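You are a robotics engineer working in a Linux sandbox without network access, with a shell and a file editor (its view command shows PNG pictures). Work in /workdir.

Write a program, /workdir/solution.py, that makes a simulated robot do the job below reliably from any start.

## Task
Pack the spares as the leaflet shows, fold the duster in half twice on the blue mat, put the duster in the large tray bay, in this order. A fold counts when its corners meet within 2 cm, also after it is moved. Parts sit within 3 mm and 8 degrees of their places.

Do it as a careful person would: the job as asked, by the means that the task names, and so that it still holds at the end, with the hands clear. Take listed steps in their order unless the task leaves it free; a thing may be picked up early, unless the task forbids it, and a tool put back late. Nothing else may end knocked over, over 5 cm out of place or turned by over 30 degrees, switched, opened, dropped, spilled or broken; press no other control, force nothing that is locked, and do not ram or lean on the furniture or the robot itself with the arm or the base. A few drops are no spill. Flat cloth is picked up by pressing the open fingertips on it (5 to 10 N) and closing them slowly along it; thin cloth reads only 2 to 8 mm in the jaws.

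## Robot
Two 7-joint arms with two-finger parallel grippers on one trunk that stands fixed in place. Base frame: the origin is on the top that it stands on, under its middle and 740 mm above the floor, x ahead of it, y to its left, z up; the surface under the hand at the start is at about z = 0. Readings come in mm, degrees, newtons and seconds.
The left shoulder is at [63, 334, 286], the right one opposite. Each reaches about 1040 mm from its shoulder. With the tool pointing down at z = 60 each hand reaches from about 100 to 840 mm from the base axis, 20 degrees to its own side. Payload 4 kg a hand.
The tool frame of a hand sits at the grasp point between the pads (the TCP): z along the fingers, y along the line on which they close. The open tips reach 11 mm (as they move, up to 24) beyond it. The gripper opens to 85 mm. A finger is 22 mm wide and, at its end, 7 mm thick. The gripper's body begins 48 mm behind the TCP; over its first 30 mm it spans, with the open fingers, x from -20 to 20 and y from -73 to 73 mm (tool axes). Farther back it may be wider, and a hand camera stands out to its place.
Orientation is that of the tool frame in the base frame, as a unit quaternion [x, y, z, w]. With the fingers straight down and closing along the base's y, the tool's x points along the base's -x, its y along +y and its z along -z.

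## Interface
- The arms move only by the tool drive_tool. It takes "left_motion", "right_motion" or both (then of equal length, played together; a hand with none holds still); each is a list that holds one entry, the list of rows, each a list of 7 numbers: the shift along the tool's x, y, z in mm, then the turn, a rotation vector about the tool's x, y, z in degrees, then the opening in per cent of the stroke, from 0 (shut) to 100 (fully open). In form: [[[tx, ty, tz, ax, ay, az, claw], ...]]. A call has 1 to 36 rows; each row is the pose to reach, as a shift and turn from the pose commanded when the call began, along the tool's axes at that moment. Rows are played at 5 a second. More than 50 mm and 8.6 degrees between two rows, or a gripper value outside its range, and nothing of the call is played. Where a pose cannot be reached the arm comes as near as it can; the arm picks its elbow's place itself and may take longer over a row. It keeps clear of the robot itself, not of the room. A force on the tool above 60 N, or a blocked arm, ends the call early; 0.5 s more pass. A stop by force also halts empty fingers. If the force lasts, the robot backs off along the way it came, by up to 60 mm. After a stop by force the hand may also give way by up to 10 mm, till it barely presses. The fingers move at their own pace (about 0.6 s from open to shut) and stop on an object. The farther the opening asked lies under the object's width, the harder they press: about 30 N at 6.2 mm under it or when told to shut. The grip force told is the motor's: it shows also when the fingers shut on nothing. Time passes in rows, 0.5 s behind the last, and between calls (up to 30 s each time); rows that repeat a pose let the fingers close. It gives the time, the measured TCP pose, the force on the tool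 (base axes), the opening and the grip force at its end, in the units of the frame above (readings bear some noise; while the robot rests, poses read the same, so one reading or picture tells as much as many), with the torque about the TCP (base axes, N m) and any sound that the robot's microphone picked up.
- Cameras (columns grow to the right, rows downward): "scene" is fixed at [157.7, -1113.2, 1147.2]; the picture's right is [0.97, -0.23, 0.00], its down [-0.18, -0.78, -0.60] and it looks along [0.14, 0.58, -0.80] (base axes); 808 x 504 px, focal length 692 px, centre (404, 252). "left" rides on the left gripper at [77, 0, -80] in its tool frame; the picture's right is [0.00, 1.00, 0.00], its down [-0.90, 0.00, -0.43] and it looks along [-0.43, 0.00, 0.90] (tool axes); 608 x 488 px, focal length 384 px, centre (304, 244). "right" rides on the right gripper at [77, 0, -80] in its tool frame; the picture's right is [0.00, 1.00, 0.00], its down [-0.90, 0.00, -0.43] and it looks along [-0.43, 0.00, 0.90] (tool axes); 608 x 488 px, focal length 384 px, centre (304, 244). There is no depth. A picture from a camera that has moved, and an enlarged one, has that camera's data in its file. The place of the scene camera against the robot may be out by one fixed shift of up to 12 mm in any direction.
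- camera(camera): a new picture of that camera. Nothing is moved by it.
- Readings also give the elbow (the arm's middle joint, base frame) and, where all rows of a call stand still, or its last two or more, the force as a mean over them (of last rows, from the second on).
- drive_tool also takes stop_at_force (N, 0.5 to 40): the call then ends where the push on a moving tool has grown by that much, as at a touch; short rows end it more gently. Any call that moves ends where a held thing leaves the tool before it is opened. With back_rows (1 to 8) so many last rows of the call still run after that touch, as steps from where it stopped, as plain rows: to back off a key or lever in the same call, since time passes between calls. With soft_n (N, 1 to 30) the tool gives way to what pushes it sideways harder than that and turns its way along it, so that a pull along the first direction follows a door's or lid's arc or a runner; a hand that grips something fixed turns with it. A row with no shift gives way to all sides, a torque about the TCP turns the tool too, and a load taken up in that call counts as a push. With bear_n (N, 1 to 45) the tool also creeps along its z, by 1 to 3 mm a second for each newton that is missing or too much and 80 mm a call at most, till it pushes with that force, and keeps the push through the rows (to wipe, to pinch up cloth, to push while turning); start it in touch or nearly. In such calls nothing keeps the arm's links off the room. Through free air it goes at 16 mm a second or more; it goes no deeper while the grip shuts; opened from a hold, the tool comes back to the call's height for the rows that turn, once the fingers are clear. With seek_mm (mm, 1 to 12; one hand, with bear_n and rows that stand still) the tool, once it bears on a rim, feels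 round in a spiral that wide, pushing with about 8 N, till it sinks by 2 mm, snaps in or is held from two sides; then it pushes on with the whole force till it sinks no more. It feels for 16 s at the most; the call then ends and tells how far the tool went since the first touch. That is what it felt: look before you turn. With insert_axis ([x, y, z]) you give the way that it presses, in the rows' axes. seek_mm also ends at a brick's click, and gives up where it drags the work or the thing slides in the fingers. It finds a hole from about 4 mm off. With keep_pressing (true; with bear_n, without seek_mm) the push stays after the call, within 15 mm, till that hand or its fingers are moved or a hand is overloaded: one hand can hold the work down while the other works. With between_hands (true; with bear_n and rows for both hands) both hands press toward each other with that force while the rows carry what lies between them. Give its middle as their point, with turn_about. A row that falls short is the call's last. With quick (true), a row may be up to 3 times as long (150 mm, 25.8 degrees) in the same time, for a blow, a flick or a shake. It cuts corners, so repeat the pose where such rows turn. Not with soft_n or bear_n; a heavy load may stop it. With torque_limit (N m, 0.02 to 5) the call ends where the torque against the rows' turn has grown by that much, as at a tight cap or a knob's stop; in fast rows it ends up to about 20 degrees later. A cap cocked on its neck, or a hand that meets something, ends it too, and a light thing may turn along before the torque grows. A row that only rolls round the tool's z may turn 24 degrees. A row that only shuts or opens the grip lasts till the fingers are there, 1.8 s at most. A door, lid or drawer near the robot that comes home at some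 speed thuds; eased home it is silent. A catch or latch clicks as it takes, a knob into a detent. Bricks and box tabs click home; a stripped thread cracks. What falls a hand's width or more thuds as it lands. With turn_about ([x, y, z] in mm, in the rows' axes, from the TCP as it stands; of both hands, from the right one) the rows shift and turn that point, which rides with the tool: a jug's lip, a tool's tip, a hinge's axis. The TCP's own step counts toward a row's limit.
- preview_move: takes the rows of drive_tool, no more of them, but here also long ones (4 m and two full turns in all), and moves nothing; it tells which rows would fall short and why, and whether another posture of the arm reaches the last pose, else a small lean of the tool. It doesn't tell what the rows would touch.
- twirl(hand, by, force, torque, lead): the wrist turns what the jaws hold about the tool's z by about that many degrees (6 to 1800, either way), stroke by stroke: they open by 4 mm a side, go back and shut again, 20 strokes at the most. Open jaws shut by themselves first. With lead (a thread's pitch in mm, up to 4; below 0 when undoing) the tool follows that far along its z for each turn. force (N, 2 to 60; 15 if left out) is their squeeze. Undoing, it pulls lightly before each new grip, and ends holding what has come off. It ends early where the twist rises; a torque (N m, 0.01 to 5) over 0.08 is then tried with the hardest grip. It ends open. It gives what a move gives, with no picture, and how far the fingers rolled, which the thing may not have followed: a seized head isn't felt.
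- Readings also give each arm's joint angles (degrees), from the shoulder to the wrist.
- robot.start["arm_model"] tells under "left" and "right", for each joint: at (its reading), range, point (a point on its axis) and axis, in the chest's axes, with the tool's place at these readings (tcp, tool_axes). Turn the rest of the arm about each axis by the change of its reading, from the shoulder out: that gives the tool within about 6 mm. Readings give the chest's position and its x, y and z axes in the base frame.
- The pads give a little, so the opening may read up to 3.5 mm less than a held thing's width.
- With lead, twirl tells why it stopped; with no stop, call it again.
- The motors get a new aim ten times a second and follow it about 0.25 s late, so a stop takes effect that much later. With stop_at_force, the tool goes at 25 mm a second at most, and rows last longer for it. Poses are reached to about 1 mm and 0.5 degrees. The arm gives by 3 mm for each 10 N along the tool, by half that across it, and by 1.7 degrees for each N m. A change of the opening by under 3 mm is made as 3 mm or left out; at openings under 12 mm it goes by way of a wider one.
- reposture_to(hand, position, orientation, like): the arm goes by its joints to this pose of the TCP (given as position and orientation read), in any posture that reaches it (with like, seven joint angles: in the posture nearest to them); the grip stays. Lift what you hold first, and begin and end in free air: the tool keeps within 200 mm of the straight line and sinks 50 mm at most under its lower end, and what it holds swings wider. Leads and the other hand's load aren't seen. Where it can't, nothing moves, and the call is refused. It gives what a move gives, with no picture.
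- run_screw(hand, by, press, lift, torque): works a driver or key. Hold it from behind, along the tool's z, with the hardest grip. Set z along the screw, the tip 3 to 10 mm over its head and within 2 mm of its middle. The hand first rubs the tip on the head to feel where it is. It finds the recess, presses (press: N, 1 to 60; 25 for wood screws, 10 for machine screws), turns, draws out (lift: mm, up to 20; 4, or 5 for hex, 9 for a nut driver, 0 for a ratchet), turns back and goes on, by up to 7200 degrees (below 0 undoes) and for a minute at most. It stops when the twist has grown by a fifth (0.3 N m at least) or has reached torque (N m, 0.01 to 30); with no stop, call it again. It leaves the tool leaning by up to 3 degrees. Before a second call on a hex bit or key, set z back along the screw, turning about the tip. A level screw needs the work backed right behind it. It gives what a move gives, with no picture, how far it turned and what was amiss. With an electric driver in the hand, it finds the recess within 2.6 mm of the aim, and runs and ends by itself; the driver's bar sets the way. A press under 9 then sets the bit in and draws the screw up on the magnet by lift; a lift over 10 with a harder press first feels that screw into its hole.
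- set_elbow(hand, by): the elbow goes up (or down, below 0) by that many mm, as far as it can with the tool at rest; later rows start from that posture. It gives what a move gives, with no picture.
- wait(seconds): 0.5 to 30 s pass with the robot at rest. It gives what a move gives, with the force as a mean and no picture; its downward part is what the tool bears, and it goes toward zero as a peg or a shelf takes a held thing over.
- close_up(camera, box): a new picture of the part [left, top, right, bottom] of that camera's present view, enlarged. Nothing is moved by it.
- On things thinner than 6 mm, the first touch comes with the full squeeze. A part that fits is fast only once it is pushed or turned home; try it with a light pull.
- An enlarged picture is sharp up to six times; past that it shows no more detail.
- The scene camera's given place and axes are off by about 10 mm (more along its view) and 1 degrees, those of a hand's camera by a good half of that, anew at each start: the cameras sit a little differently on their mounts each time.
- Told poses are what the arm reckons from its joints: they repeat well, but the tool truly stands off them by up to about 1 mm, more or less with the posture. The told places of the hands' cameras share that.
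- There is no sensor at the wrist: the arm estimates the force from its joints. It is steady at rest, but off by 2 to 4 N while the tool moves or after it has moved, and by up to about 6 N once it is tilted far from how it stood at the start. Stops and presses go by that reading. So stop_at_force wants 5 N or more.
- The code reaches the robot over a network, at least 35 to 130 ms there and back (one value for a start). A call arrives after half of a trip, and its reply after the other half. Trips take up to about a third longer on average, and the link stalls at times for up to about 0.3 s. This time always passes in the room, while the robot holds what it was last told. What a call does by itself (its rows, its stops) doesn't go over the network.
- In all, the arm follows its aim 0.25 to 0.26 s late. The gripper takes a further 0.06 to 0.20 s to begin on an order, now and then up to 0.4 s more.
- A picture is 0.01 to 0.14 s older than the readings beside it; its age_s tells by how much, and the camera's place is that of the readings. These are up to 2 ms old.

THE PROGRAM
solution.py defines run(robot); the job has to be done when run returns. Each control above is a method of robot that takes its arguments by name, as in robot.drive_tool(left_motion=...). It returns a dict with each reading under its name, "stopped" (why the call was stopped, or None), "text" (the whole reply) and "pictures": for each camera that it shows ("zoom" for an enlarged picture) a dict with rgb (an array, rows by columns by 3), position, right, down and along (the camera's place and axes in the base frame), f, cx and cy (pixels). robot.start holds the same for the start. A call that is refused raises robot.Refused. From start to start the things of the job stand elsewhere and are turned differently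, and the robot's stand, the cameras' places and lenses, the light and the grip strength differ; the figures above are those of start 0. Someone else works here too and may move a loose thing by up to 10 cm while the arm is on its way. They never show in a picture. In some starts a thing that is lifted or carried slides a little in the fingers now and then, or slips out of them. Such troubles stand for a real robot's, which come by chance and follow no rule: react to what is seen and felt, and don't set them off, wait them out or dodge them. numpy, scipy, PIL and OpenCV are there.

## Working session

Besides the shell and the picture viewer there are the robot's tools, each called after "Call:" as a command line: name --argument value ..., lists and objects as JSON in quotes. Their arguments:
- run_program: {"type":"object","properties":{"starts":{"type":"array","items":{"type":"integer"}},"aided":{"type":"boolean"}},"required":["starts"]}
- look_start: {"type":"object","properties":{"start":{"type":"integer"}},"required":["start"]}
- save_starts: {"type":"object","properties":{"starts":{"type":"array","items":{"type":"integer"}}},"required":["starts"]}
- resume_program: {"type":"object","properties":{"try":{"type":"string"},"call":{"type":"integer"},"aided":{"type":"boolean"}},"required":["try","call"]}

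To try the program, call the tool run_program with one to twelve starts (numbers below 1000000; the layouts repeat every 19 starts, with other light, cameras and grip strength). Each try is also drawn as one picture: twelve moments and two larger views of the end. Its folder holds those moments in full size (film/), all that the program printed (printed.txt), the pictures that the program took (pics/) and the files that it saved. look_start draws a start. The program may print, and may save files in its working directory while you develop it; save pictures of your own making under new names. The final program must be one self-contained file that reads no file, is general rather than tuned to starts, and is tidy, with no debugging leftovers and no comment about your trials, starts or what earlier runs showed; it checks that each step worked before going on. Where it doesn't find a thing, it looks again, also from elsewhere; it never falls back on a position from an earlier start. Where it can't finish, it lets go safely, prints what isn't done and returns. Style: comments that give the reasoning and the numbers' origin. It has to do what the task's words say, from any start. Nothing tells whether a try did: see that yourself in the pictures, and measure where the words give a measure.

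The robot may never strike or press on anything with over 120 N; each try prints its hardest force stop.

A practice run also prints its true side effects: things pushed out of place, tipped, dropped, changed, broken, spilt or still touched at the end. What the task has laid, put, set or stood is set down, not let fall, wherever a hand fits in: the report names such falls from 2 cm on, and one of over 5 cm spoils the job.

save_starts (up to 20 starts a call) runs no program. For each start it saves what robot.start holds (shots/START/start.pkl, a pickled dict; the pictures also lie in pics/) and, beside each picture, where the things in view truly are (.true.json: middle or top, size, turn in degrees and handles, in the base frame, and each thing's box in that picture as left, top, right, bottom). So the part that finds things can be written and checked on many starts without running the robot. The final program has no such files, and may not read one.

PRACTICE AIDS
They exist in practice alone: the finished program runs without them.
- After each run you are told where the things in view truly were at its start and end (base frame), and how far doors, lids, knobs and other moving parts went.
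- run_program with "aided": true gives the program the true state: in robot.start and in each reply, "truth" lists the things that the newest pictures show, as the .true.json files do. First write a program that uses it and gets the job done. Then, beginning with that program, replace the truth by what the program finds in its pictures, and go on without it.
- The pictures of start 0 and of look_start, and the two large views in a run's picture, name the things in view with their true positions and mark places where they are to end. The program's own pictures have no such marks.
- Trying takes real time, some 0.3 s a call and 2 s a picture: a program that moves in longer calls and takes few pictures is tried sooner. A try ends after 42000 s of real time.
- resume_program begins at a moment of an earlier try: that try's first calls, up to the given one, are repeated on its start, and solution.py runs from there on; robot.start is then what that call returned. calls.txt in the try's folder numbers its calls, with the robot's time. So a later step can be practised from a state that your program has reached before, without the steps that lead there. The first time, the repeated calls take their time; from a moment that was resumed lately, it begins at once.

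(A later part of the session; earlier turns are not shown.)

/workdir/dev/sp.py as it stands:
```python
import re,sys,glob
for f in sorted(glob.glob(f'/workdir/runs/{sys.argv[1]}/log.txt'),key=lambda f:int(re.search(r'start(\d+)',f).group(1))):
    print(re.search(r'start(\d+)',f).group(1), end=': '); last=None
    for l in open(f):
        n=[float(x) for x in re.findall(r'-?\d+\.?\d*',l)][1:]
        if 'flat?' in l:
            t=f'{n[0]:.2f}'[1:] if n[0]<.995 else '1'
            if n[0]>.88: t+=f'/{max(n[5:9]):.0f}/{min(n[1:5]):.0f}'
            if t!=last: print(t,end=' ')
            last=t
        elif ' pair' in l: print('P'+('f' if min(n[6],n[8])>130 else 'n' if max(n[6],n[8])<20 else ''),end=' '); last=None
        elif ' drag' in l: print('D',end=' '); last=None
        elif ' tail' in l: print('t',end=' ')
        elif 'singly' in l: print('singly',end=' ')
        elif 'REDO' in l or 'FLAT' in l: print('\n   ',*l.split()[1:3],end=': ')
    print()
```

```bash
cd /workdir; cat dev/src/b_see.py; cat dev/st.py
```

```text
# --------------------------------------------------------------------------- pictures

def soft(margin, width):
    return np.clip(0.5 + margin / width, 0, 1).astype(np.float32)


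class View:
    """A hand camera's picture with its corrected pose and white-balanced colour ratios."""

    def __init__(self, picture, mount=np.zeros(6), white=np.ones(3)):
        self.rgb = np.asarray(picture["rgb"], np.float32)
        self.f = picture["f"]
        self.middle = np.array([picture["cx"], picture["cy"]]) - 0.5
        axes = np.array([picture[k] for k in ("right", "down", "along")], float).T
        self.told = np.array(picture["position"], float), Rotation.from_matrix(axes).as_matrix()
        self.set_mount(mount)
        self.set_white(white)

    def set_mount(self, mount):
        place, axes = self.told
        self.place = place + axes @ mount[:3]
        self.axes = axes @ Rotation.from_rotvec(mount[3:], degrees=True).as_matrix()

    def set_white(self, white):
        # Log ratios don't change with exposure or shade; the 6 counts tame the grain in the dark.
        logs = np.log(cv2.GaussianBlur(self.rgb, (0, 0), 0.7) / np.float32(white) + 6)
        self.rg, self.bg = logs[..., 0] - logs[..., 1], logs[..., 2] - logs[..., 1]
        self.light = logs[..., 1]
        self.maps = {}

    def project(self, points):
        q = (np.asarray(points, float) - self.place) @ self.axes
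        return q[..., :2] / np.maximum(q[..., 2:], 1.0) * self.f + self.middle

    def hit(self, pixels, z):
        """Where the rays of these pixels meet the level z."""
        n = (np.asarray(pixels, float) - self.middle) / self.f
        rays = np.concatenate([n, np.ones_like(n[..., :1])], -1) @ self.axes.T
        return self.place + rays * ((z - self.place[2]) / np.minimum(rays[..., 2:], -1e-3))

    def plan(self, image, frame, z, half, step, outside=0.0):
        """`image` redrawn as a map of the level z: index [i, j] is (u, v) = (i, j) * step - half."""
        g = np.arange(-half, half + step / 2, step)
        px = self.project(frame(g[:, None], g[None, :], z)).astype(np.float32)
        return cv2.remap(image, px[..., 0], px[..., 1], cv2.INTER_LINEAR, borderValue=outside)

    def colour(self, name):
        """How much each pixel has that colour, 0 to 1. The limits lie midway between the colour
        and what surrounds it: wood has rg 0.23 and bg -0.39, the tray 0 and 0, the mat -0.28 and 0.24."""
        if name not in self.maps:
            rg, bg = self.rg, self.bg
            rule = {
                "red": lambda: soft(rg - 0.6, 0.4) * soft(bg + 0.55, 0.15),
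                "green": lambda: soft(-0.22 - rg, 0.4) * soft(-0.18 - bg, 0.15),
                "blue": lambda: soft(bg - 0.3, 0.35),
                "yellow": lambda: soft(-0.74 - bg, 0.45) * soft(0.36 - rg, 0.1),
                "amber": lambda: soft(rg - bg - 0.95, 0.4) * soft(0.56 - rg, 0.1) * soft(rg - 0.2, 0.1),
                "brass": lambda: soft(rg - 0.11, 0.08) * soft(0.52 - rg, 0.1) * soft(-0.58 - bg, 0.25),
                "copper": lambda: soft(rg - 0.5, 0.2) * soft(-0.5 - bg, 0.3),
                "brown": lambda: soft(rg - 0.17, 0.25) * soft(-0.3 - self.shade(), 0.2),
                "black": lambda: soft(-0.8 - self.shade(), 0.3) * soft(0.22 - abs(rg - 0.03), 0.12) * soft(0.3 - abs(bg), 0.15),
                # Steel and white plastic: the tray, which sets the white balance, is 0.12 bluer than they are.
                "plain": lambda: np.maximum(self.colour("bright") * soft(rg - bg - 0.01, 0.04), soft(0.5 - rg + bg, 0.15)
                                            * soft(cv2.GaussianBlur(rg - bg, (0, 0), 1.5) - 0.06, 0.06) * soft(self.shade() + 1, 0.3)),
                "white": lambda: self.pale(0.19) * soft(self.shade() + 0.14, 0.15),
                "bright": lambda: self.pale(0.19) * soft(self.shade() - 0.1, 0.1),
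                "wood": lambda: soft(0.11 - abs(rg - 0.24), 0.04) * soft(0.16 - abs(bg + 0.42), 0.06),
                "mat": lambda: soft(bg - rg - 0.1, 0.5),
                "orange": lambda: soft(rg - 0.42, 0.2) * soft(rg - bg - 0.7, 0.2),   # the duster has rg 0.6, bg -1
            }
            self.maps[name] = rule[name]()
        return self.maps[name]

    def pale(self, limit):
        return soft(limit - abs(self.bg), 0.2) * soft(limit - 0.02 - abs(self.rg), 0.1)

    def shade(self):
        """Log lightness against the tray's floor (wood is 0.22 darker), as the exposure changes with the view."""
        if "shade" not in self.maps:
            grey = (abs(self.rg) < 0.03) & (abs(self.bg) < 0.04) & (self.light > np.median(self.light) - 0.3)
            wood = self.colour("wood") > 0.5
            level = np.percentile(self.light[grey], 70) if grey.mean() > 0.08 else \
                np.median(self.light[wood]) + 0.22 if wood.mean() > 0.02 else np.median(self.light)
            self.maps["shade"] = self.light - level
        return self.maps["shade"]

    def outline(self, centre, size, band, yaw=0.0):
        """Pixel outline of an upright cylinder (equal sizes) or box between two heights."""
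        if size[0] == size[1]:
            a = np.linspace(0, 2 * np.pi, 40, endpoint=False)
            u, v = np.cos(a), np.sin(a)
        else:
            u, v = np.array([1, 1, -1, -1]), np.array([1, -1, -1, 1])
        frame = Frame(centre, yaw)
        rims = [frame(u * size[0] / 2, v * size[1] / 2, z) for z in band]
        return cv2.convexHull(self.project(np.concatenate(rims)).astype(np.float32))[:, 0]

    def match(self, likeness, shape, centre, z, reach):
        """Slide a silhouette over a colour map. `shape(paint, centre)` gives its inside and the part
        that may have any colour. Returns the best centre and the contrast to the fringe (1 is perfect)."""
        centre, quality = at_height(centre, z), 0.0
        for _ in range(2):
            px = self.project(centre)
            scale = self.f / max((centre - self.place) @ self.axes[:, 2], 40.0)
            half, slide = int(44 * scale) + 4, int(reach * scale) + 2
            corner = np.round(px).astype(int) - half
            if not (0 <= px[0] < likeness.shape[1] and 0 <= px[1] < likeness.shape[0]):
                return centre, 0.0

            def paint(polygon):
                fine = np.zeros((8 * half + 4, 8 * half + 4), np.uint8)
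                cv2.fillConvexPoly(fine, np.round(((polygon - corner + 0.5) * 4 - 0.5) * 16).astype(np.int32), 1, shift=4)
                return fine

            inside, free = shape(paint, centre)
            fringe = (cv2.distanceTransform(1 - inside, cv2.DIST_L2, 3) < max(10 * scale, 8)) & (inside == 0)
            inside, fringe = (np.float32(m & (free == 0)) for m in (inside > 0, fringe))
            kernel = inside / max(inside.sum(), 1) - fringe / max(fringe.sum(), 1)
            kernel = 16 * cv2.resize(kernel, (2 * half + 1,) * 2, interpolation=cv2.INTER_AREA)
            pad = half + slide + 1
            x, y = corner - slide + pad
            window = np.pad(likeness, pad)[y:y + 2 * (half + slide) + 1, x:x + 2 * (half + slide) + 1]
            score = cv2.matchTemplate(window, kernel, cv2.TM_CCORR)
            smooth = cv2.GaussianBlur(score, (0, 0), 0.8)
            i, j = np.array(np.unravel_index(smooth[1:-1, 1:-1].argmax(), (2 * slide - 1,) * 2)) + 1
            vertex = [0.5 * (a - c) / min(a - 2 * b + c, -1e-6) for a, b, c in (smooth[i, j - 1:j + 2], smooth[i - 1:i + 2, j])]
            centre = self.hit(px + np.array([j, i]) - slide + np.clip(vertex, -1, 1), z)
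            quality, reach = float(score[i, j]), 2.0
        return centre, quality

    def holder(self, spare, tray, reach):
        """Centre and quality of the empty holder of a part."""
        inner = np.array(spare.size) + 2 * spare.play
        # Of the white frame only the top is lighter than the floor.
        band = (RING_TOP, RING_TOP) if spare.boxy else (TRAY_FLOOR, RING_TOP)

        def shape(paint, c):
            low, high = (paint(self.outline(c, inner, [z], tray.yaw)) for z in band)
            return paint(self.outline(c, inner + 2 * RING_WALL, band, tray.yaw)) - (low & high), 0 * low

        # On the grey floor half of a ring's own tint is enough to tell it.
        tint = {"amber": -0.45 - self.bg, "yellow": -0.55 - self.bg, "red": self.rg - 0.5}
        likeness = soft(tint[spare.holder], 0.5) if spare.holder in tint else self.colour(spare.holder)
        return self.match(likeness, shape, tray(*spare.seat), np.mean(band), reach)

    def part(self, spare, near, reach, seated=False):
        """Foot, turn (None if it shows none) and quality of a part standing at the height of `near`."""
        floor = near[2]
        band = floor + np.array((spare.height,) * 2 if spare.boxy else spare.band)
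        likeness = self.colour("white" if spare.boxy else spare.colour)
        # Cap, tip or label cover a part of the colour: (width, heights) of what to leave out.
        cover = {"amber": (18, (47, 62)), "blue": (27, (32,)), "black": (1, (34,)), "plain": (12, (32,))}
        width, heights = cover.get(spare.colour, (9, (31, 38)))

        def fit(centre, yaw, reach):
            def shape(paint, c):
                inside = paint(self.outline(c, spare.size, band, yaw))
                free = paint(self.outline(c, (width, width), np.array(heights) + floor))
                if seated and spare.holder != "brown":   # the holder has the part's colour, so leave it out too
                    outer = np.array(spare.size) + 2 * (spare.play + RING_WALL + 1)
                    free |= paint(self.outline(c, outer, (floor, RING_TOP), yaw)) & (1 - inside)
                return inside, free
            return self.match(likeness, shape, centre, band.mean(), reach)

        if spare.boxy:
            # Its sides are white too, but lie in half shade: keep what is nearly as light as the top.
            plan = self.plan(np.where(likeness > 0.5, self.light, 0).astype(np.float32), Frame(near, 0), band[1], 20, 1)
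            top = np.percentile(plan[plan > 0], 85) if (plan > 0).any() else 0.0
            likeness = likeness * soft(self.light - top + 0.09, 0.08)
            yaw = self.grain(likeness, near, band[1], 24 + min(reach, 6))
            centre, _ = fit(near, yaw, reach)
            yaw = self.grain(likeness, centre, band[1], 24)
            centre, quality = fit(centre, yaw, 2)
        else:
            centre, quality = fit(near, 0.0, reach)
            yaw = self.grain(soft(0.3 - self.bg, 0.4), centre, band[1], 16) if spare.colour == "blue" else None
        return at_height(centre, floor), yaw, quality

    def printed(self, centre):
        """Whether the white face with this centre bears letters."""
        face = self.plan(self.light, Frame(centre, 0), centre[2], 6, 0.5)
        return np.ptp(np.percentile(face, (10, 90))) > 0.15

    def grain(self, likeness, centre, z, radius):
        """Direction of the long side of the oblong patch (a label, a box's top) round `centre`."""
        patch = self.plan(likeness, Frame(centre, 0), z, radius, 0.25)
        g = np.linspace(-radius, radius, len(patch))
        mask = np.uint8((patch > 0.5) & (np.hypot(g[:, None], g[None, :]) < radius))
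        mask = cv2.morphologyEx(mask, cv2.MORPH_CLOSE, np.ones((7, 7), np.uint8))
        blobs = cv2.findContours(mask, cv2.RETR_EXTERNAL, cv2.CHAIN_APPROX_SIMPLE)[0]
        if not blobs:
            return 0.0
        m = cv2.moments(cv2.convexHull(max(blobs, key=cv2.contourArea)))
        return np.degrees(0.5 * np.arctan2(2 * m["mu11"], m["mu02"] - m["mu20"]))

    def spots(self, colour):
        """Pixels of each patch of a colour that isn't far too large or small for a part."""
        labels, _ = ndimage.label(ndimage.binary_opening(self.colour(colour) > 0.5, np.ones((4, 4))))
        for k, box in enumerate(ndimage.find_objects(labels), 1):
            pixels = np.argwhere(labels[box] == k)[:, ::-1] + (box[1].start, box[0].start)
            centre = self.hit(pixels.mean(axis=0), 20)
            area = len(pixels) * ((centre - self.place) @ self.axes[:, 2] / self.f) ** 2
            if 50 < area < 5000 and np.linalg.norm(centre - self.place) < 900:
                yield pixels

    def tray(self):
        """The tray's frame, from the pattern of its bright rings; None if they don't show."""
        middle, half, step = self.hit(self.middle, RING_TOP), 400, 2.0
        frame, maps = Frame(middle, 0), []
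        g = np.hypot(*np.mgrid[-16:17, -16:17]) * step
        for spare in RINGED:
            r = spare.size[0] / 2 + spare.play + RING_WALL / 2
            on, off = np.float32(abs(g - r) < 3), np.float32(abs(g - r - 9) < 2)
            plan = self.plan(self.colour(spare.holder), frame, 12, half, step)
            maps.append(cv2.dilate(cv2.filter2D(plan, -1, on / on.sum() - off / off.sum()), np.ones((3, 3))))
        best = (0.0, None)
        for yaw in range(-180, 180, 2):
            offsets = [Frame((0, 0), yaw)(s.seat[0], s.seat[1] - 97)[:2] / step for s in RINGED]
            score = sum(np.roll(m, -np.round(o).astype(int), (0, 1)) for m, o in zip(maps, offsets))
            if score.max() > best[0]:
                rows = frame(*(np.array(np.unravel_index(score.argmax(), score.shape)) * step - half))
                best = (score.max(), Frame(rows - 97 * heading(yaw + 90), yaw))
        return best[1] if best[0] > 1.0 else None   # at least two or three rings agree

    def mat(self):
        """The mat's frame, to within a quarter turn, from where blue ends in a square; None if it doesn't show."""
        frame, half, step = Frame(self.hit(self.middle, MAT_TOP), 0), 500, 5.0
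        blue = self.plan(self.colour("mat"), frame, MAT_TOP, half, step)
        best = (0.0, None)
        for yaw in range(0, 90, 2):
            beyond = abs(Frame((0, 0), yaw).local(np.dstack(np.mgrid[-62:63, -62:63] * step))).max(axis=2) - MAT_HALF
            on, off = (np.float32(abs(beyond - side) < 12) for side in (-12, 12))
            score = cv2.filter2D(blue, -1, on / on.sum() - off / off.sum(), borderType=cv2.BORDER_CONSTANT)
            if score.max() > best[0]:
                best = (score.max(), Frame(frame(*(np.array(np.unravel_index(score.argmax(), score.shape)) * step - half)), yaw))
        return best[1] if best[0] > 0.35 else None   # more than one side agrees

    def mat_edge(self, side, reach):
        """Pixels of the mat's edge that the frame `side` points at, wherever wood adjoins it."""
        along, out = np.meshgrid(np.arange(-180, 181, 15), np.arange(-reach, reach + 0.1, 0.5), indexing="ij")
        px = self.project(side(MAT_HALF + out, along, MAT_TOP)).astype(np.float32)
        blue, wood, red = (cv2.remap(image, px[..., 0], px[..., 1], cv2.INTER_LINEAR)
                           for image in (self.colour("mat"), self.colour("wood"), self.rgb[..., 0].copy()))
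        clear = (blue[:, :3].mean(axis=1) > 0.8) & (wood[:, -3:].mean(axis=1) > 0.4)
        rise = np.maximum(np.gradient(red, axis=1), 0) ** 3 + 1e-9
        return self.project(side(MAT_HALF + (rise * out).sum(axis=1) / rise.sum(axis=1), along[:, 0], MAT_TOP))[clear]


def fit_mount(views, misses, frame, mount):
    """Bundle adjustment: the camera's error on its mount and a thing's frame that together explain
    where it showed. `misses(frame)` gives what is left unexplained, in pixels."""
    def residuals(x):
        for view in views:
            view.set_mount(x[:6])
        # Weak priors: a mount is out by about 6 mm (more along the view) and 0.6 degrees; marks are read to 0.3 px.
        return np.concatenate(misses(Frame(x[6:8], x[8])) + [0.3 * x[:6] / (6, 6, 15, 0.6, 0.6, 0.6)])

    x = least_squares(residuals, np.r_[mount, frame.centre[:2], frame.yaw], method="lm").x
    x = least_squares(residuals, x, loss="soft_l1", f_scale=0.4).x
    return x[:6], Frame(x[6:8], x[8]), float(np.median(np.abs(residuals(x)[:-6])))


def fit_pose(spare, views, known, colour, seeds, floor, rounds=9, crowd=1500):
    """Foot, rotation and quality (0 to 1) of a part that may lie any way: a crowd of guesses, each
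    with its stretch of that `colour` at one of `seeds`, is bred toward the pose whose surface best covers
    its colours in all views. `known(view)` masks what else may have those colours."""
    rng = np.random.default_rng(0)
    proofs = []
    for view in views:
        proof = np.array([2 * view.colour(band[0]) - 1 for band in spare.bands])
        proofs.append(np.pad(np.where(known(view) & (proof > 0), 0.2 * proof, proof), ((0, 0), (1, 1), (1, 1))))
    pivot = spare.skin[spare.colours == colour, 2].mean() * UP
    telling = (spare.colours == spare.colour) | (spare.colours == "copper")

    def rate(places, turns):
        matrices = turns.as_matrix().transpose(0, 2, 1)
        points, normals = places[:, None] + (spare.skin - pivot) @ matrices, spare.normals @ matrices
        agreed = matched = shown = 0.0
        for view, proof in zip(views, proofs):
            ray = view.place - places
            facing = np.maximum(normals @ (ray / np.linalg.norm(ray, axis=1, keepdims=True))[..., None], 0)[..., 0]
            px = np.clip(np.round(view.project(points)).astype(int) + 1, 0, np.array(proof.shape[:0:-1]) - 1)
            votes = facing * proof[spare.paint, px[..., 1], px[..., 0]]
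            agreed += votes.sum(axis=1) / len(views)
            matched += np.maximum(votes, 0) @ telling
            shown += facing @ telling
        # It can't reach into the floor under it, and of two poses that look alike it is in the lower, resting one.
        sunk = np.maximum(floor - points[..., 2].min(axis=1), 0)
        upward = abs(matrices[:, :, 2])
        resting = upward.max(axis=1) if spare.boxy else np.maximum(upward[:, 2], np.hypot(upward[:, 0], upward[:, 1]))
        merit = agreed - 2 * sunk - 0.15 * points[..., 2].mean(axis=1) + 5 * resting ** 60
        return merit, matched / (shown + 1)

    places = seeds[rng.integers(len(seeds), size=crowd)]
    # Two thirds of the guesses begin standing or lying flat, the rest anyhow.
    tilts = np.c_[rng.uniform(0, 360, crowd), 90 * rng.integers(3, size=crowd), 90 * rng.integers(2, size=crowd)]
    tilts[::3, 1:] = rng.uniform(0, 180, tilts[::3, 1:].shape)
    turns = Rotation.from_euler("ZYZ", tilts, degrees=True)
    for k in range(rounds):
        merit, quality = rate(places, turns)
        # Fewer and fewer parents, so that a pose and its reverse both get their chance.
        best = np.argsort(-merit)[:max(4, crowd // 8 >> k)]
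        result = places[best[0]] - turns[best[0]].apply(pivot), turns[best[0]], float(quality[best[0]])
        parents = best[np.arange(crowd) % len(best)]
        spread = 0.75 ** k * rng.normal(size=(2, crowd, 3)) * rng.random((2, crowd, 1))
        spread[1, rng.random(crowd) < 0.5, :2] = 0   # half of the children only swivel
        spread[:, :len(best)] = 0
        places = places[parents] + 7 * spread[0]
        turns = Rotation.from_rotvec(35 * spread[1], degrees=True) * turns[parents]
    return result
"""dev: statistics harness for whole cloth runs (truth at each snap, corners listed top layer first)"""
import sys; sys.path.insert(0,'/workdir/dev')
from ex import *
ORD=[None]; B=[None]; SV0=[]; SIDES=['turned']
def corners(r=None):
    t=cl.TRUTH[0] if r is None else next((t for t in r.get('truth',[]) if t['name']=='duster'),None)
    return np.array(t['own_corners']) if t and 'own_corners' in t else None
def text(C):
    if C is None: return ''
    b=B[0]; C=C if ORD[0] is None else C[ORD[0]]
    return show(np.c_[b.mat.local(C),C[:,2]])
def snap(name,s):
    b=B[0]
    if isinstance(s,View):
        C=corners(); name=name.strip()
        if C is not None and ORD[0] is not None and name in('tip','corner') and cl.spread_of(C)<60:
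            keep(s.plan(s.rgb,Frame(C.mean(0),b.mat.yaw+90),10,64,.4)[40:280,:320],f'{dv.start_no()}:{dv.CALLS[0]} {name} {cl.spread_of(C):.0f}')
        elif name=='raised': keep(s.rgb,f'{dv.start_no()}:{dv.CALLS[0]} {name}')
        return text(C)
    if name.strip() in('measure','APART','FLAT','lower'): return text(corners())
    if name.strip() in SIDES:
        if not SV0: SV0.append(View(b.robot.camera(camera='scene')['pictures']['scene']))
        h='left' if name.strip() in('turned','taken') else 'right'
        x,y=SV0[0].project(at_height(b.arms.measured(h).place-40*b.mat.u,20)); r=b.robot.close_up(camera='scene',box=[int(x-80),int(y-60),int(x+80),int(y+60)])
        keep(r['pictures']['zoom']['rgb'],f'{dv.start_no()}:{dv.CALLS[0]} '+name); return text(corners(r))
    return text(corners(b.robot.camera(camera='scene'))) if cl.TRUTH[0] else ''
_fold_once=Folder.fold_once
def fold_once(s,quad,*a):
    C=corners()
    if C is not None: ORD[0]=[int(np.linalg.norm(C-quad[k],axis=1).argmin()) for k in(3,0,1,2)]
    dv.log(' FLAT',round(s.arms.now['time_s']),text(C)); pickle.dump(ORD[0],open('ord.pkl','wb'))
    return _fold_once(s,quad,*a)
import pickle
Folder.fold_once=fold_once
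def attach(b,run=None):
    B[0]=b; dv.SNAP[0]=snap; dv.QUIET=True
    if run: ORD[0]=pickle.load(open(f'/workdir/runs/{run}/ord.pkl','rb')); pickle.dump(ORD[0],open('ord.pkl','wb'))
def whole(robot,pack=True,**p):
    """the real program, with logging"""
    main.P.update(p); init=main.Bench.__init__
    def hook(s,r): init(s,r); attach(s)
    main.Bench.__init__=hook
    if pack: return main.run(robot)
    b=Bench(robot); b.get_bearings()
    try: main.fold_and_stow(b,None); print('done')
    except Trouble as t: print(t)


def once(robot,**p):
    """cloth only; fold 1 is repeated once if need be, and whatever comes of fold 2 is stowed"""
    main.P.update(p); main.ROUNDS=9; b=Bench(robot); attach(b); b.get_bearings(); F=Folder(b); turned=[]
    if p.get('pack'):
        try: Packer(b).pack_all(); print('packed',round(b.arms.now['time_s']))
        except Trouble as t: print('PACK FAILED',t); main.clear_hands(b)
    _m=F.fold_twice
    def m(*a): r=_m(*a); r and turned.append(1); return r
    F.fold_twice=m
    try:
        for k in range(p.get("tries",1)):
            d=F.fold(45)
            if turned: break
            dv.log(' REDO',round(b.arms.now['time_s']))
        else: return
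        ok=F.stow(); dv.log(' STOWED',ok)
        if ok: F.apart('right',b.tray(*BAY_CENTRE)); dv.log(' IN BAY',F.in_bay())
    except Trouble as t: print(t)
_measure=Folder.measure
def measure(s,hand,place,height,length):
    o,q=_measure(s,hand,place,height,length)
    if length>200 and o.area: keep(o.view.plan(o.view.rgb,Frame(place,s.mat.yaw+90),8,160,1)[40:280],f'{dv.start_no()}:{dv.CALLS[0]} half')
    if hand=='right' and o.area: keep(o.view.rgb[:330,84:524],f'{dv.start_no()}:{dv.CALLS[0]} bay')
    return o,q
Folder.measure=measure
```

```bash
cd /workdir; cat dev/f1.py dev/f2.py; cat dev/ed.py
```

```text
 call 147.
"""open state (with pinch places) and the half fold that came of it"""
import sys; sys.path.insert(0,'/workdir/dev')
from replay import *
ims=[]
def cs(l): return np.array([[float(x) for x in m] for m in re.findall(r'(-?\d+),(-?\d+),(-?\d+)',l)])
for d in [d for g in sys.argv[1].split(',') for d in sorted(glob.glob('/workdir/runs/'+g))]:
    R=Run(os.path.basename(d)); mat=R.b.mat; st=None
    J={int(x.split()[0]):x.split() for x in open(d+'/joints.txt')} if os.path.exists(d+'/joints.txt') else {}
    for l in open(d+'/log.txt'):
        if l[0]!='[': continue
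        n=int(l[1:l.index(']')])
        if ' FLAT ' in l: st=n; C0=cs(l); pin=None
        if st and 'pinched' in l and n in J: j=J[n]; pin=[mat.local(np.array(j[k:k+3],float)) for k in (1,13)]; w=re.findall(r', ([\d.]+)\)',l)
        if st and ' measure ' in l and pin:
            C=cs(l)
            v=R.view(st); o=Outline(v,5); F=Frame(o.middle,mat.yaw-90); im=np.ascontiguousarray(v.plan(v.rgb,F,5,155,1.33).astype(np.uint8))
            for c in C0:
                p=v.hit(v.project(mat(*c)),5); y,x=(F.local(p)+155)/1.33; cv2.circle(im,(int(x),int(y)),2,(0,255,0) if c[2]<5.5 else (255,255,255),-1)
            for p in pin: y,x=(F.local(mat(*p))+155)/1.33; cv2.circle(im,(int(x),int(y)),3,(0,0,255),-1)
            v=R.view(n); o=Outline(v,5); F=Frame(o.middle,mat.yaw-90); im2=np.ascontiguousarray(v.plan(v.rgb,F,8,155,1.33)[50:185].astype(np.uint8))
            for c,col in zip(C,((0,255,0),(0,255,255),(0,255,255),(0,255,0))):
                p=v.hit(v.project(mat(*c)),8); a,b=(F.local(p)+155)/1.33; cv2.circle(im2,(int(b),int(a-50)),3,col,1)
            cv2.putText(im,f'{d[-11:-8]}/{d[-2:]}:{n}',(60,60),0,.45,(255,255,255)); ims.append(np.vstack([im,im2]))
            ml,mr=(C0[2]+C0[3])/2,(C0[0]+C0[1])/2
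            off=[p[1]-np.interp(p[0],[ml[0],mr[0]],[ml[1],mr[1]]) for p in pin]
            print(os.path.basename(d),n,'off %4.1f %4.1f'%tuple(off),w,'rot %4.1f'%bearing(mr-ml),'sides %d %d'%(np.linalg.norm(C0[2]-C0[3]),np.linalg.norm(C0[0]-C0[1])),'T-B left',(C[2]-C[3])[:2],'right',(C[1]-C[0])[:2],'z',C0[:,2])
            st=None
sheet(ims[:18],6)
import sys; sys.path.insert(0,'/workdir/dev')
from replay import *
def cs(l): return np.array([[float(x) for x in m] for m in re.findall(r'(-?\d+),(-?\d+),(-?\d+)',l)])
out=[]
for d in [d for g in sys.argv[1].split(',') for d in sorted(glob.glob('/workdir/runs/'+g))]:
    R=Run(os.path.basename(d)); mat=R.b.mat; st=None; far=None
    J={int(x.split()[0]):x.split() for x in open(d+'/joints.txt')} if os.path.exists(d+'/joints.txt') else {}
    pos=lambda n:[np.r_[mat.local(np.array(J[n][k:k+3],float)),float(J[n][k+2])] for k in (1,13)]
    for l in open(d+'/log.txt'):
        if l[0]!='[': continue
        n=int(l[1:l.index(']')])
        if ' held ' in l and not st and n in J: far=pos(n)[0][1]>60
        if ' FLAT ' in l: st=n; C0=cs(l); pin=None
        if st and 'pinched' in l and n in J: pin=pos(n); w=re.findall(r', ([\d.]+)\)',l); above=pos(st+3); seq=[pos(k) for k in range(st+3,n+1)]
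        if st and ' measure ' in l and pin:
            C=cs(l); v=R.view(st); o=Outline(v,5); q=o.quad(mat.yaw); Q=mat.local(q); P=mat.local(o.points)
            row=[]
            for p in above:
                fq=np.interp(p[0],Q[[1,0],0],Q[[1,0],1]); nq=np.interp(p[0],Q[[2,3],0],Q[[2,3],1])
                col=P[abs(P[:,0]-p[0])<14,1]; fl=np.median(col[col>p[1]+100]); nl=np.median(col[col<p[1]-100])
                row+=[fq-p[1],p[1]-nq,fl-p[1],p[1]-nl]
            print(d[-11:-8],d[-2:],n,'F' if far else 'N','L quad %3.0f %3.0f loc %3.0f %3.0f | R quad %3.0f %3.0f loc %3.0f %3.0f'%tuple(row),'drift %4.1f %4.1f'%tuple(a[1]-b[1] for a,b in zip(pin,above)),' '.join(w),'T-B',(C[2]-C[3])[:2],(C[1]-C[0])[:2])
            st=None
def sub(f,a,b):
    p='/workdir/dev/src/'+f; s=open(p).read(); assert s.count(a)==1,(f,a,s.count(a)); open(p,'w').write(s.replace(a,b))
def between(f,a,b,new):
    p='/workdir/dev/src/'+f; s=open(p).read(); i=s.index(a); j=s.index(b,i); open(p,'w').write(s[:i]+new+s[j:])
```

```bash
cd /workdir; cp -r dev/src dev/src_ctx19; python3 dev/sp.py '191_start66' | cut -c1-600; grep -E 'flat\?|pair|drag|rolled|untucked|smoothed' runs/191_start66/log.txt | cut -c1-170 | tail -60
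```

```text
66: .22 D t .23 D t .66 P .83 Pn .93/11/239 1/21/268 1/19/272 1/16/271 Pf 1/16/272 1/16/273 1/15/273 1/17/271 1/18/272 Pf 1/18/267 1/18/268 1/19/266 1/20/266 Pf 1/20/268 1/20/269 1/19/272 1/18/271 1/19/272 Pf 1/17/270 1/19/270 1/22/271 1/19/272 1/20/272 Pf 1/19/272 1/20/272 1/20/270 1/19/270 1/21/270 Pf singly .41 P .41 D .40 P .65 D t 
[319]  flat? 1.02 [272.  271.4 276.9 271.1] [ 0.3  4.8  1.9 16.1] 11.12
[320]  pair 3.76 0.87 0.89 0 0 [-89.2 209.1] [111.4 212. ] 140 139 0
[336]  flat? 1.03 [272.3 273.3 275.2 275.5] [ 0.7  3.4  1.5 16.3] 12.16
[341]   smoothed 158,195,10 -114,189,15 -112,-78,13 150,-63,27 |384
[343]  flat? 1.03 [273.2 273.2 276.6 275.6] [ 0.8  3.1  1.8 16. ] 11.13
[348]   rolled 16.02 158,195,10 -114,189,15 -112,-78,13 150,-63,27 |384
[350]  flat? 1.03 [272.7 272.6 275.8 275.3] [ 1.1  3.2  2.  15.4] 11.68
[356]   untucked 15.44 158,195,10 -113,188,15 -109,-78,14 148,-58,16 |382
[358]  flat? 1.03 [271.4 272.8 276.8 275.2] [ 0.7  3.6  2.2 17.3] 11.68
[363]   rolled 17.32 158,195,10 -113,188,15 -109,-78,14 150,-58,25 |382
[365]  flat? 1.02 [271.5 273.3 276.4 274.7] [ 0.2  3.8  2.7 18.3] 11.9
[366]  pair 2.76 0.86 0.9 0 0 [-74.9 188.1] [125.4 189.8] 140 136 0
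[382]  flat? 1.01 [270.  266.9 275.8 274.7] [ 0.4  0.5  3.8 17.7] 12.03
[387]   smoothed 157,195,10 -111,188,17 -112,-80,12 145,-57,25 |385
[389]  flat? 1.01 [271.3 268.  274.4 272.6] [ 0.5  0.2  3.8 18.1] 12.48
[394]   rolled 18.08 157,195,10 -111,188,17 -112,-80,12 147,-58,26 |385
[396]  flat? 1.01 [269.9 266.  276.  275. ] [ 0.   0.4  3.3 18.8] 12.51
[402]   untucked 18.77 159,193,10 -111,186,16 -109,-80,14 147,-60,15 |383
[404]  flat? 1.02 [272.4 266.2 276.8 276.5] [ 0.9  0.2  2.  18.8] 13.79
[409]   rolled 18.8 159,193,10 -111,186,16 -109,-80,14 147,-57,25 |383
[411]  flat? 1.02 [272.  266.2 277.  276.5] [ 1.1  0.7  2.2 20.5] 14.36
[412]  pair 2.75 0.86 0.89 0 0 [-72.8 183.6] [125.2 188. ] 133 135 0
[427]  flat? 1.01 [269.9 274.1 275.9 268.4] [ 1.9  2.   3.8 19.5] 13.55
[432]   smoothed 157,208,10 -113,190,14 -102,-80,12 156,-43,25 |387
[434]  flat? 1.02 [269.8 274.2 277.6 268.9] [ 2.2  1.7  3.4 20.3] 13.78
[439]   rolled 20.28 175,192,9 -100,171,14 -80,-95,14 175,-58,25 |384
[441]  flat? 1.02 [273.1 272.2 275.4 274.1] [ 1.1  2.2  3.3 19.3] 13.29
[447]   untucked 19.32 177,188,10 -97,166,14 -75,-100,15 181,-64,15 |382
[449]  flat? 1.02 [272.1 271.  276.1 275.3] [ 0.4  2.2  1.7 17.9] 12.89
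[454]   rolled 17.95 177,188,10 -97,166,14 -75,-100,15 183,-64,26 |382
[456]  flat? 1.02 [272.2 271.5 277.1 275.3] [ 0.4  2.6  1.9 19.1] 12.84
[457]  pair 2.87 0.89 0.88 30 0 [-37.6 170.7] [156.6 183.8] 141 136 0
[473]  flat? 1.02 [270.  274.3 275.1 275.3] [ 0.3  3.   2.5 17.1] 11.29
[478]   smoothed 158,194,10 -114,190,15 -114,-78,12 147,-57,26 |384
[480]  flat? 1.02 [270.3 274.4 275.7 275.1] [ 0.5  3.3  2.4 19.1] 12.67
[485]   rolled 19.13 180,172,9 -96,165,14 -90,-100,14 163,-67,21 |383
[487]  flat? 1.01 [274.3 272.8 271.6 270.9] [ 1.5  3.8  3.7 21.6] 15.22
[493]   untucked 21.61 180,172,9 -96,165,14 -88,-102,14 170,-77,14 |383
[495]  flat? 1.02 [271.9 272.  278.  272.4] [ 0.2  3.8  1.6 19.2] 14.03
[500]   rolled 19.21 180,172,9 -96,165,14 -88,-102,14 171,-76,25 |383
[502]  flat? 1.02 [272.6 272.4 277.4 272.2] [ 0.3  4.1  1.9 19.7] 13.02
[503]  pair 3.05 0.87 0.89 0 0 [-56.8 166.7] [145.9 168.3] 139 133 0
[519]  flat? 1.03 [272.5 271.8 274.8 277.6] [ 1.2  0.8  1.8 18.8] 12.45
[524]   smoothed 157,196,11 -115,193,14 -116,-76,12 145,-54,25 |386
[526]  flat? 1.03 [273.3 271.5 275.2 276.9] [ 1.4  0.8  2.2 19.6] 13.11
[531]   rolled 19.6 162,192,10 -113,188,14 -110,-80,14 150,-59,26 |384
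[533]  flat? 1.02 [273.4 269.7 275.6 277.5] [ 2.2  1.   1.5 19.8] 13.75
[539]   untucked 19.82 164,189,10 -110,183,14 -104,-85,14 154,-62,15 |383
[541]  flat? 1.02 [273.6 270.2 275.4 276.5] [ 1.   2.1  1.3 19. ] 14.24
[546]   rolled 18.96 164,189,10 -110,183,14 -104,-85,14 153,-59,25 |383
[548]  flat? 1.02 [273.5 270.2 275.5 276.6] [ 1.2  1.6  1.1 20.6] 13.98
[549]  pair 2.72 0.84 0.88 0 0 [-70.5 182.9] [130.1 184.8] 136 135 0
[572]  flat? 0.41 [277.7 182.7 291.2 188.1] [59.9  4.7 65.9  0.9] 26.68
[587]  pair 1.78 0.48 0.71 0 0 [-158.5  116.7] [150.2 113.3] 92 172 0
[600]  flat? 0.41 [417.6  97.5 201.4 200.6] [65.7 28.2  8.3  1.2] 24.41
[601]  drag left [-149.8  134.9] 173.97
[610]  flat? 0.4 [388.3 117.5 166.5 201.7] [57.9  1.7 10.3  0.3] 23.57
[623]  pair 1.81 0.64 0.56 0 0 [-129.1  123.3] [148.8 117.6] 109 170 0
[640]  flat? 0.65 [262.5 109.8 290.9 284.2] [ 3.9 36.   3.  14.2] 30.43
[646]  drag left [ -1.4 122.2] 126.94
```

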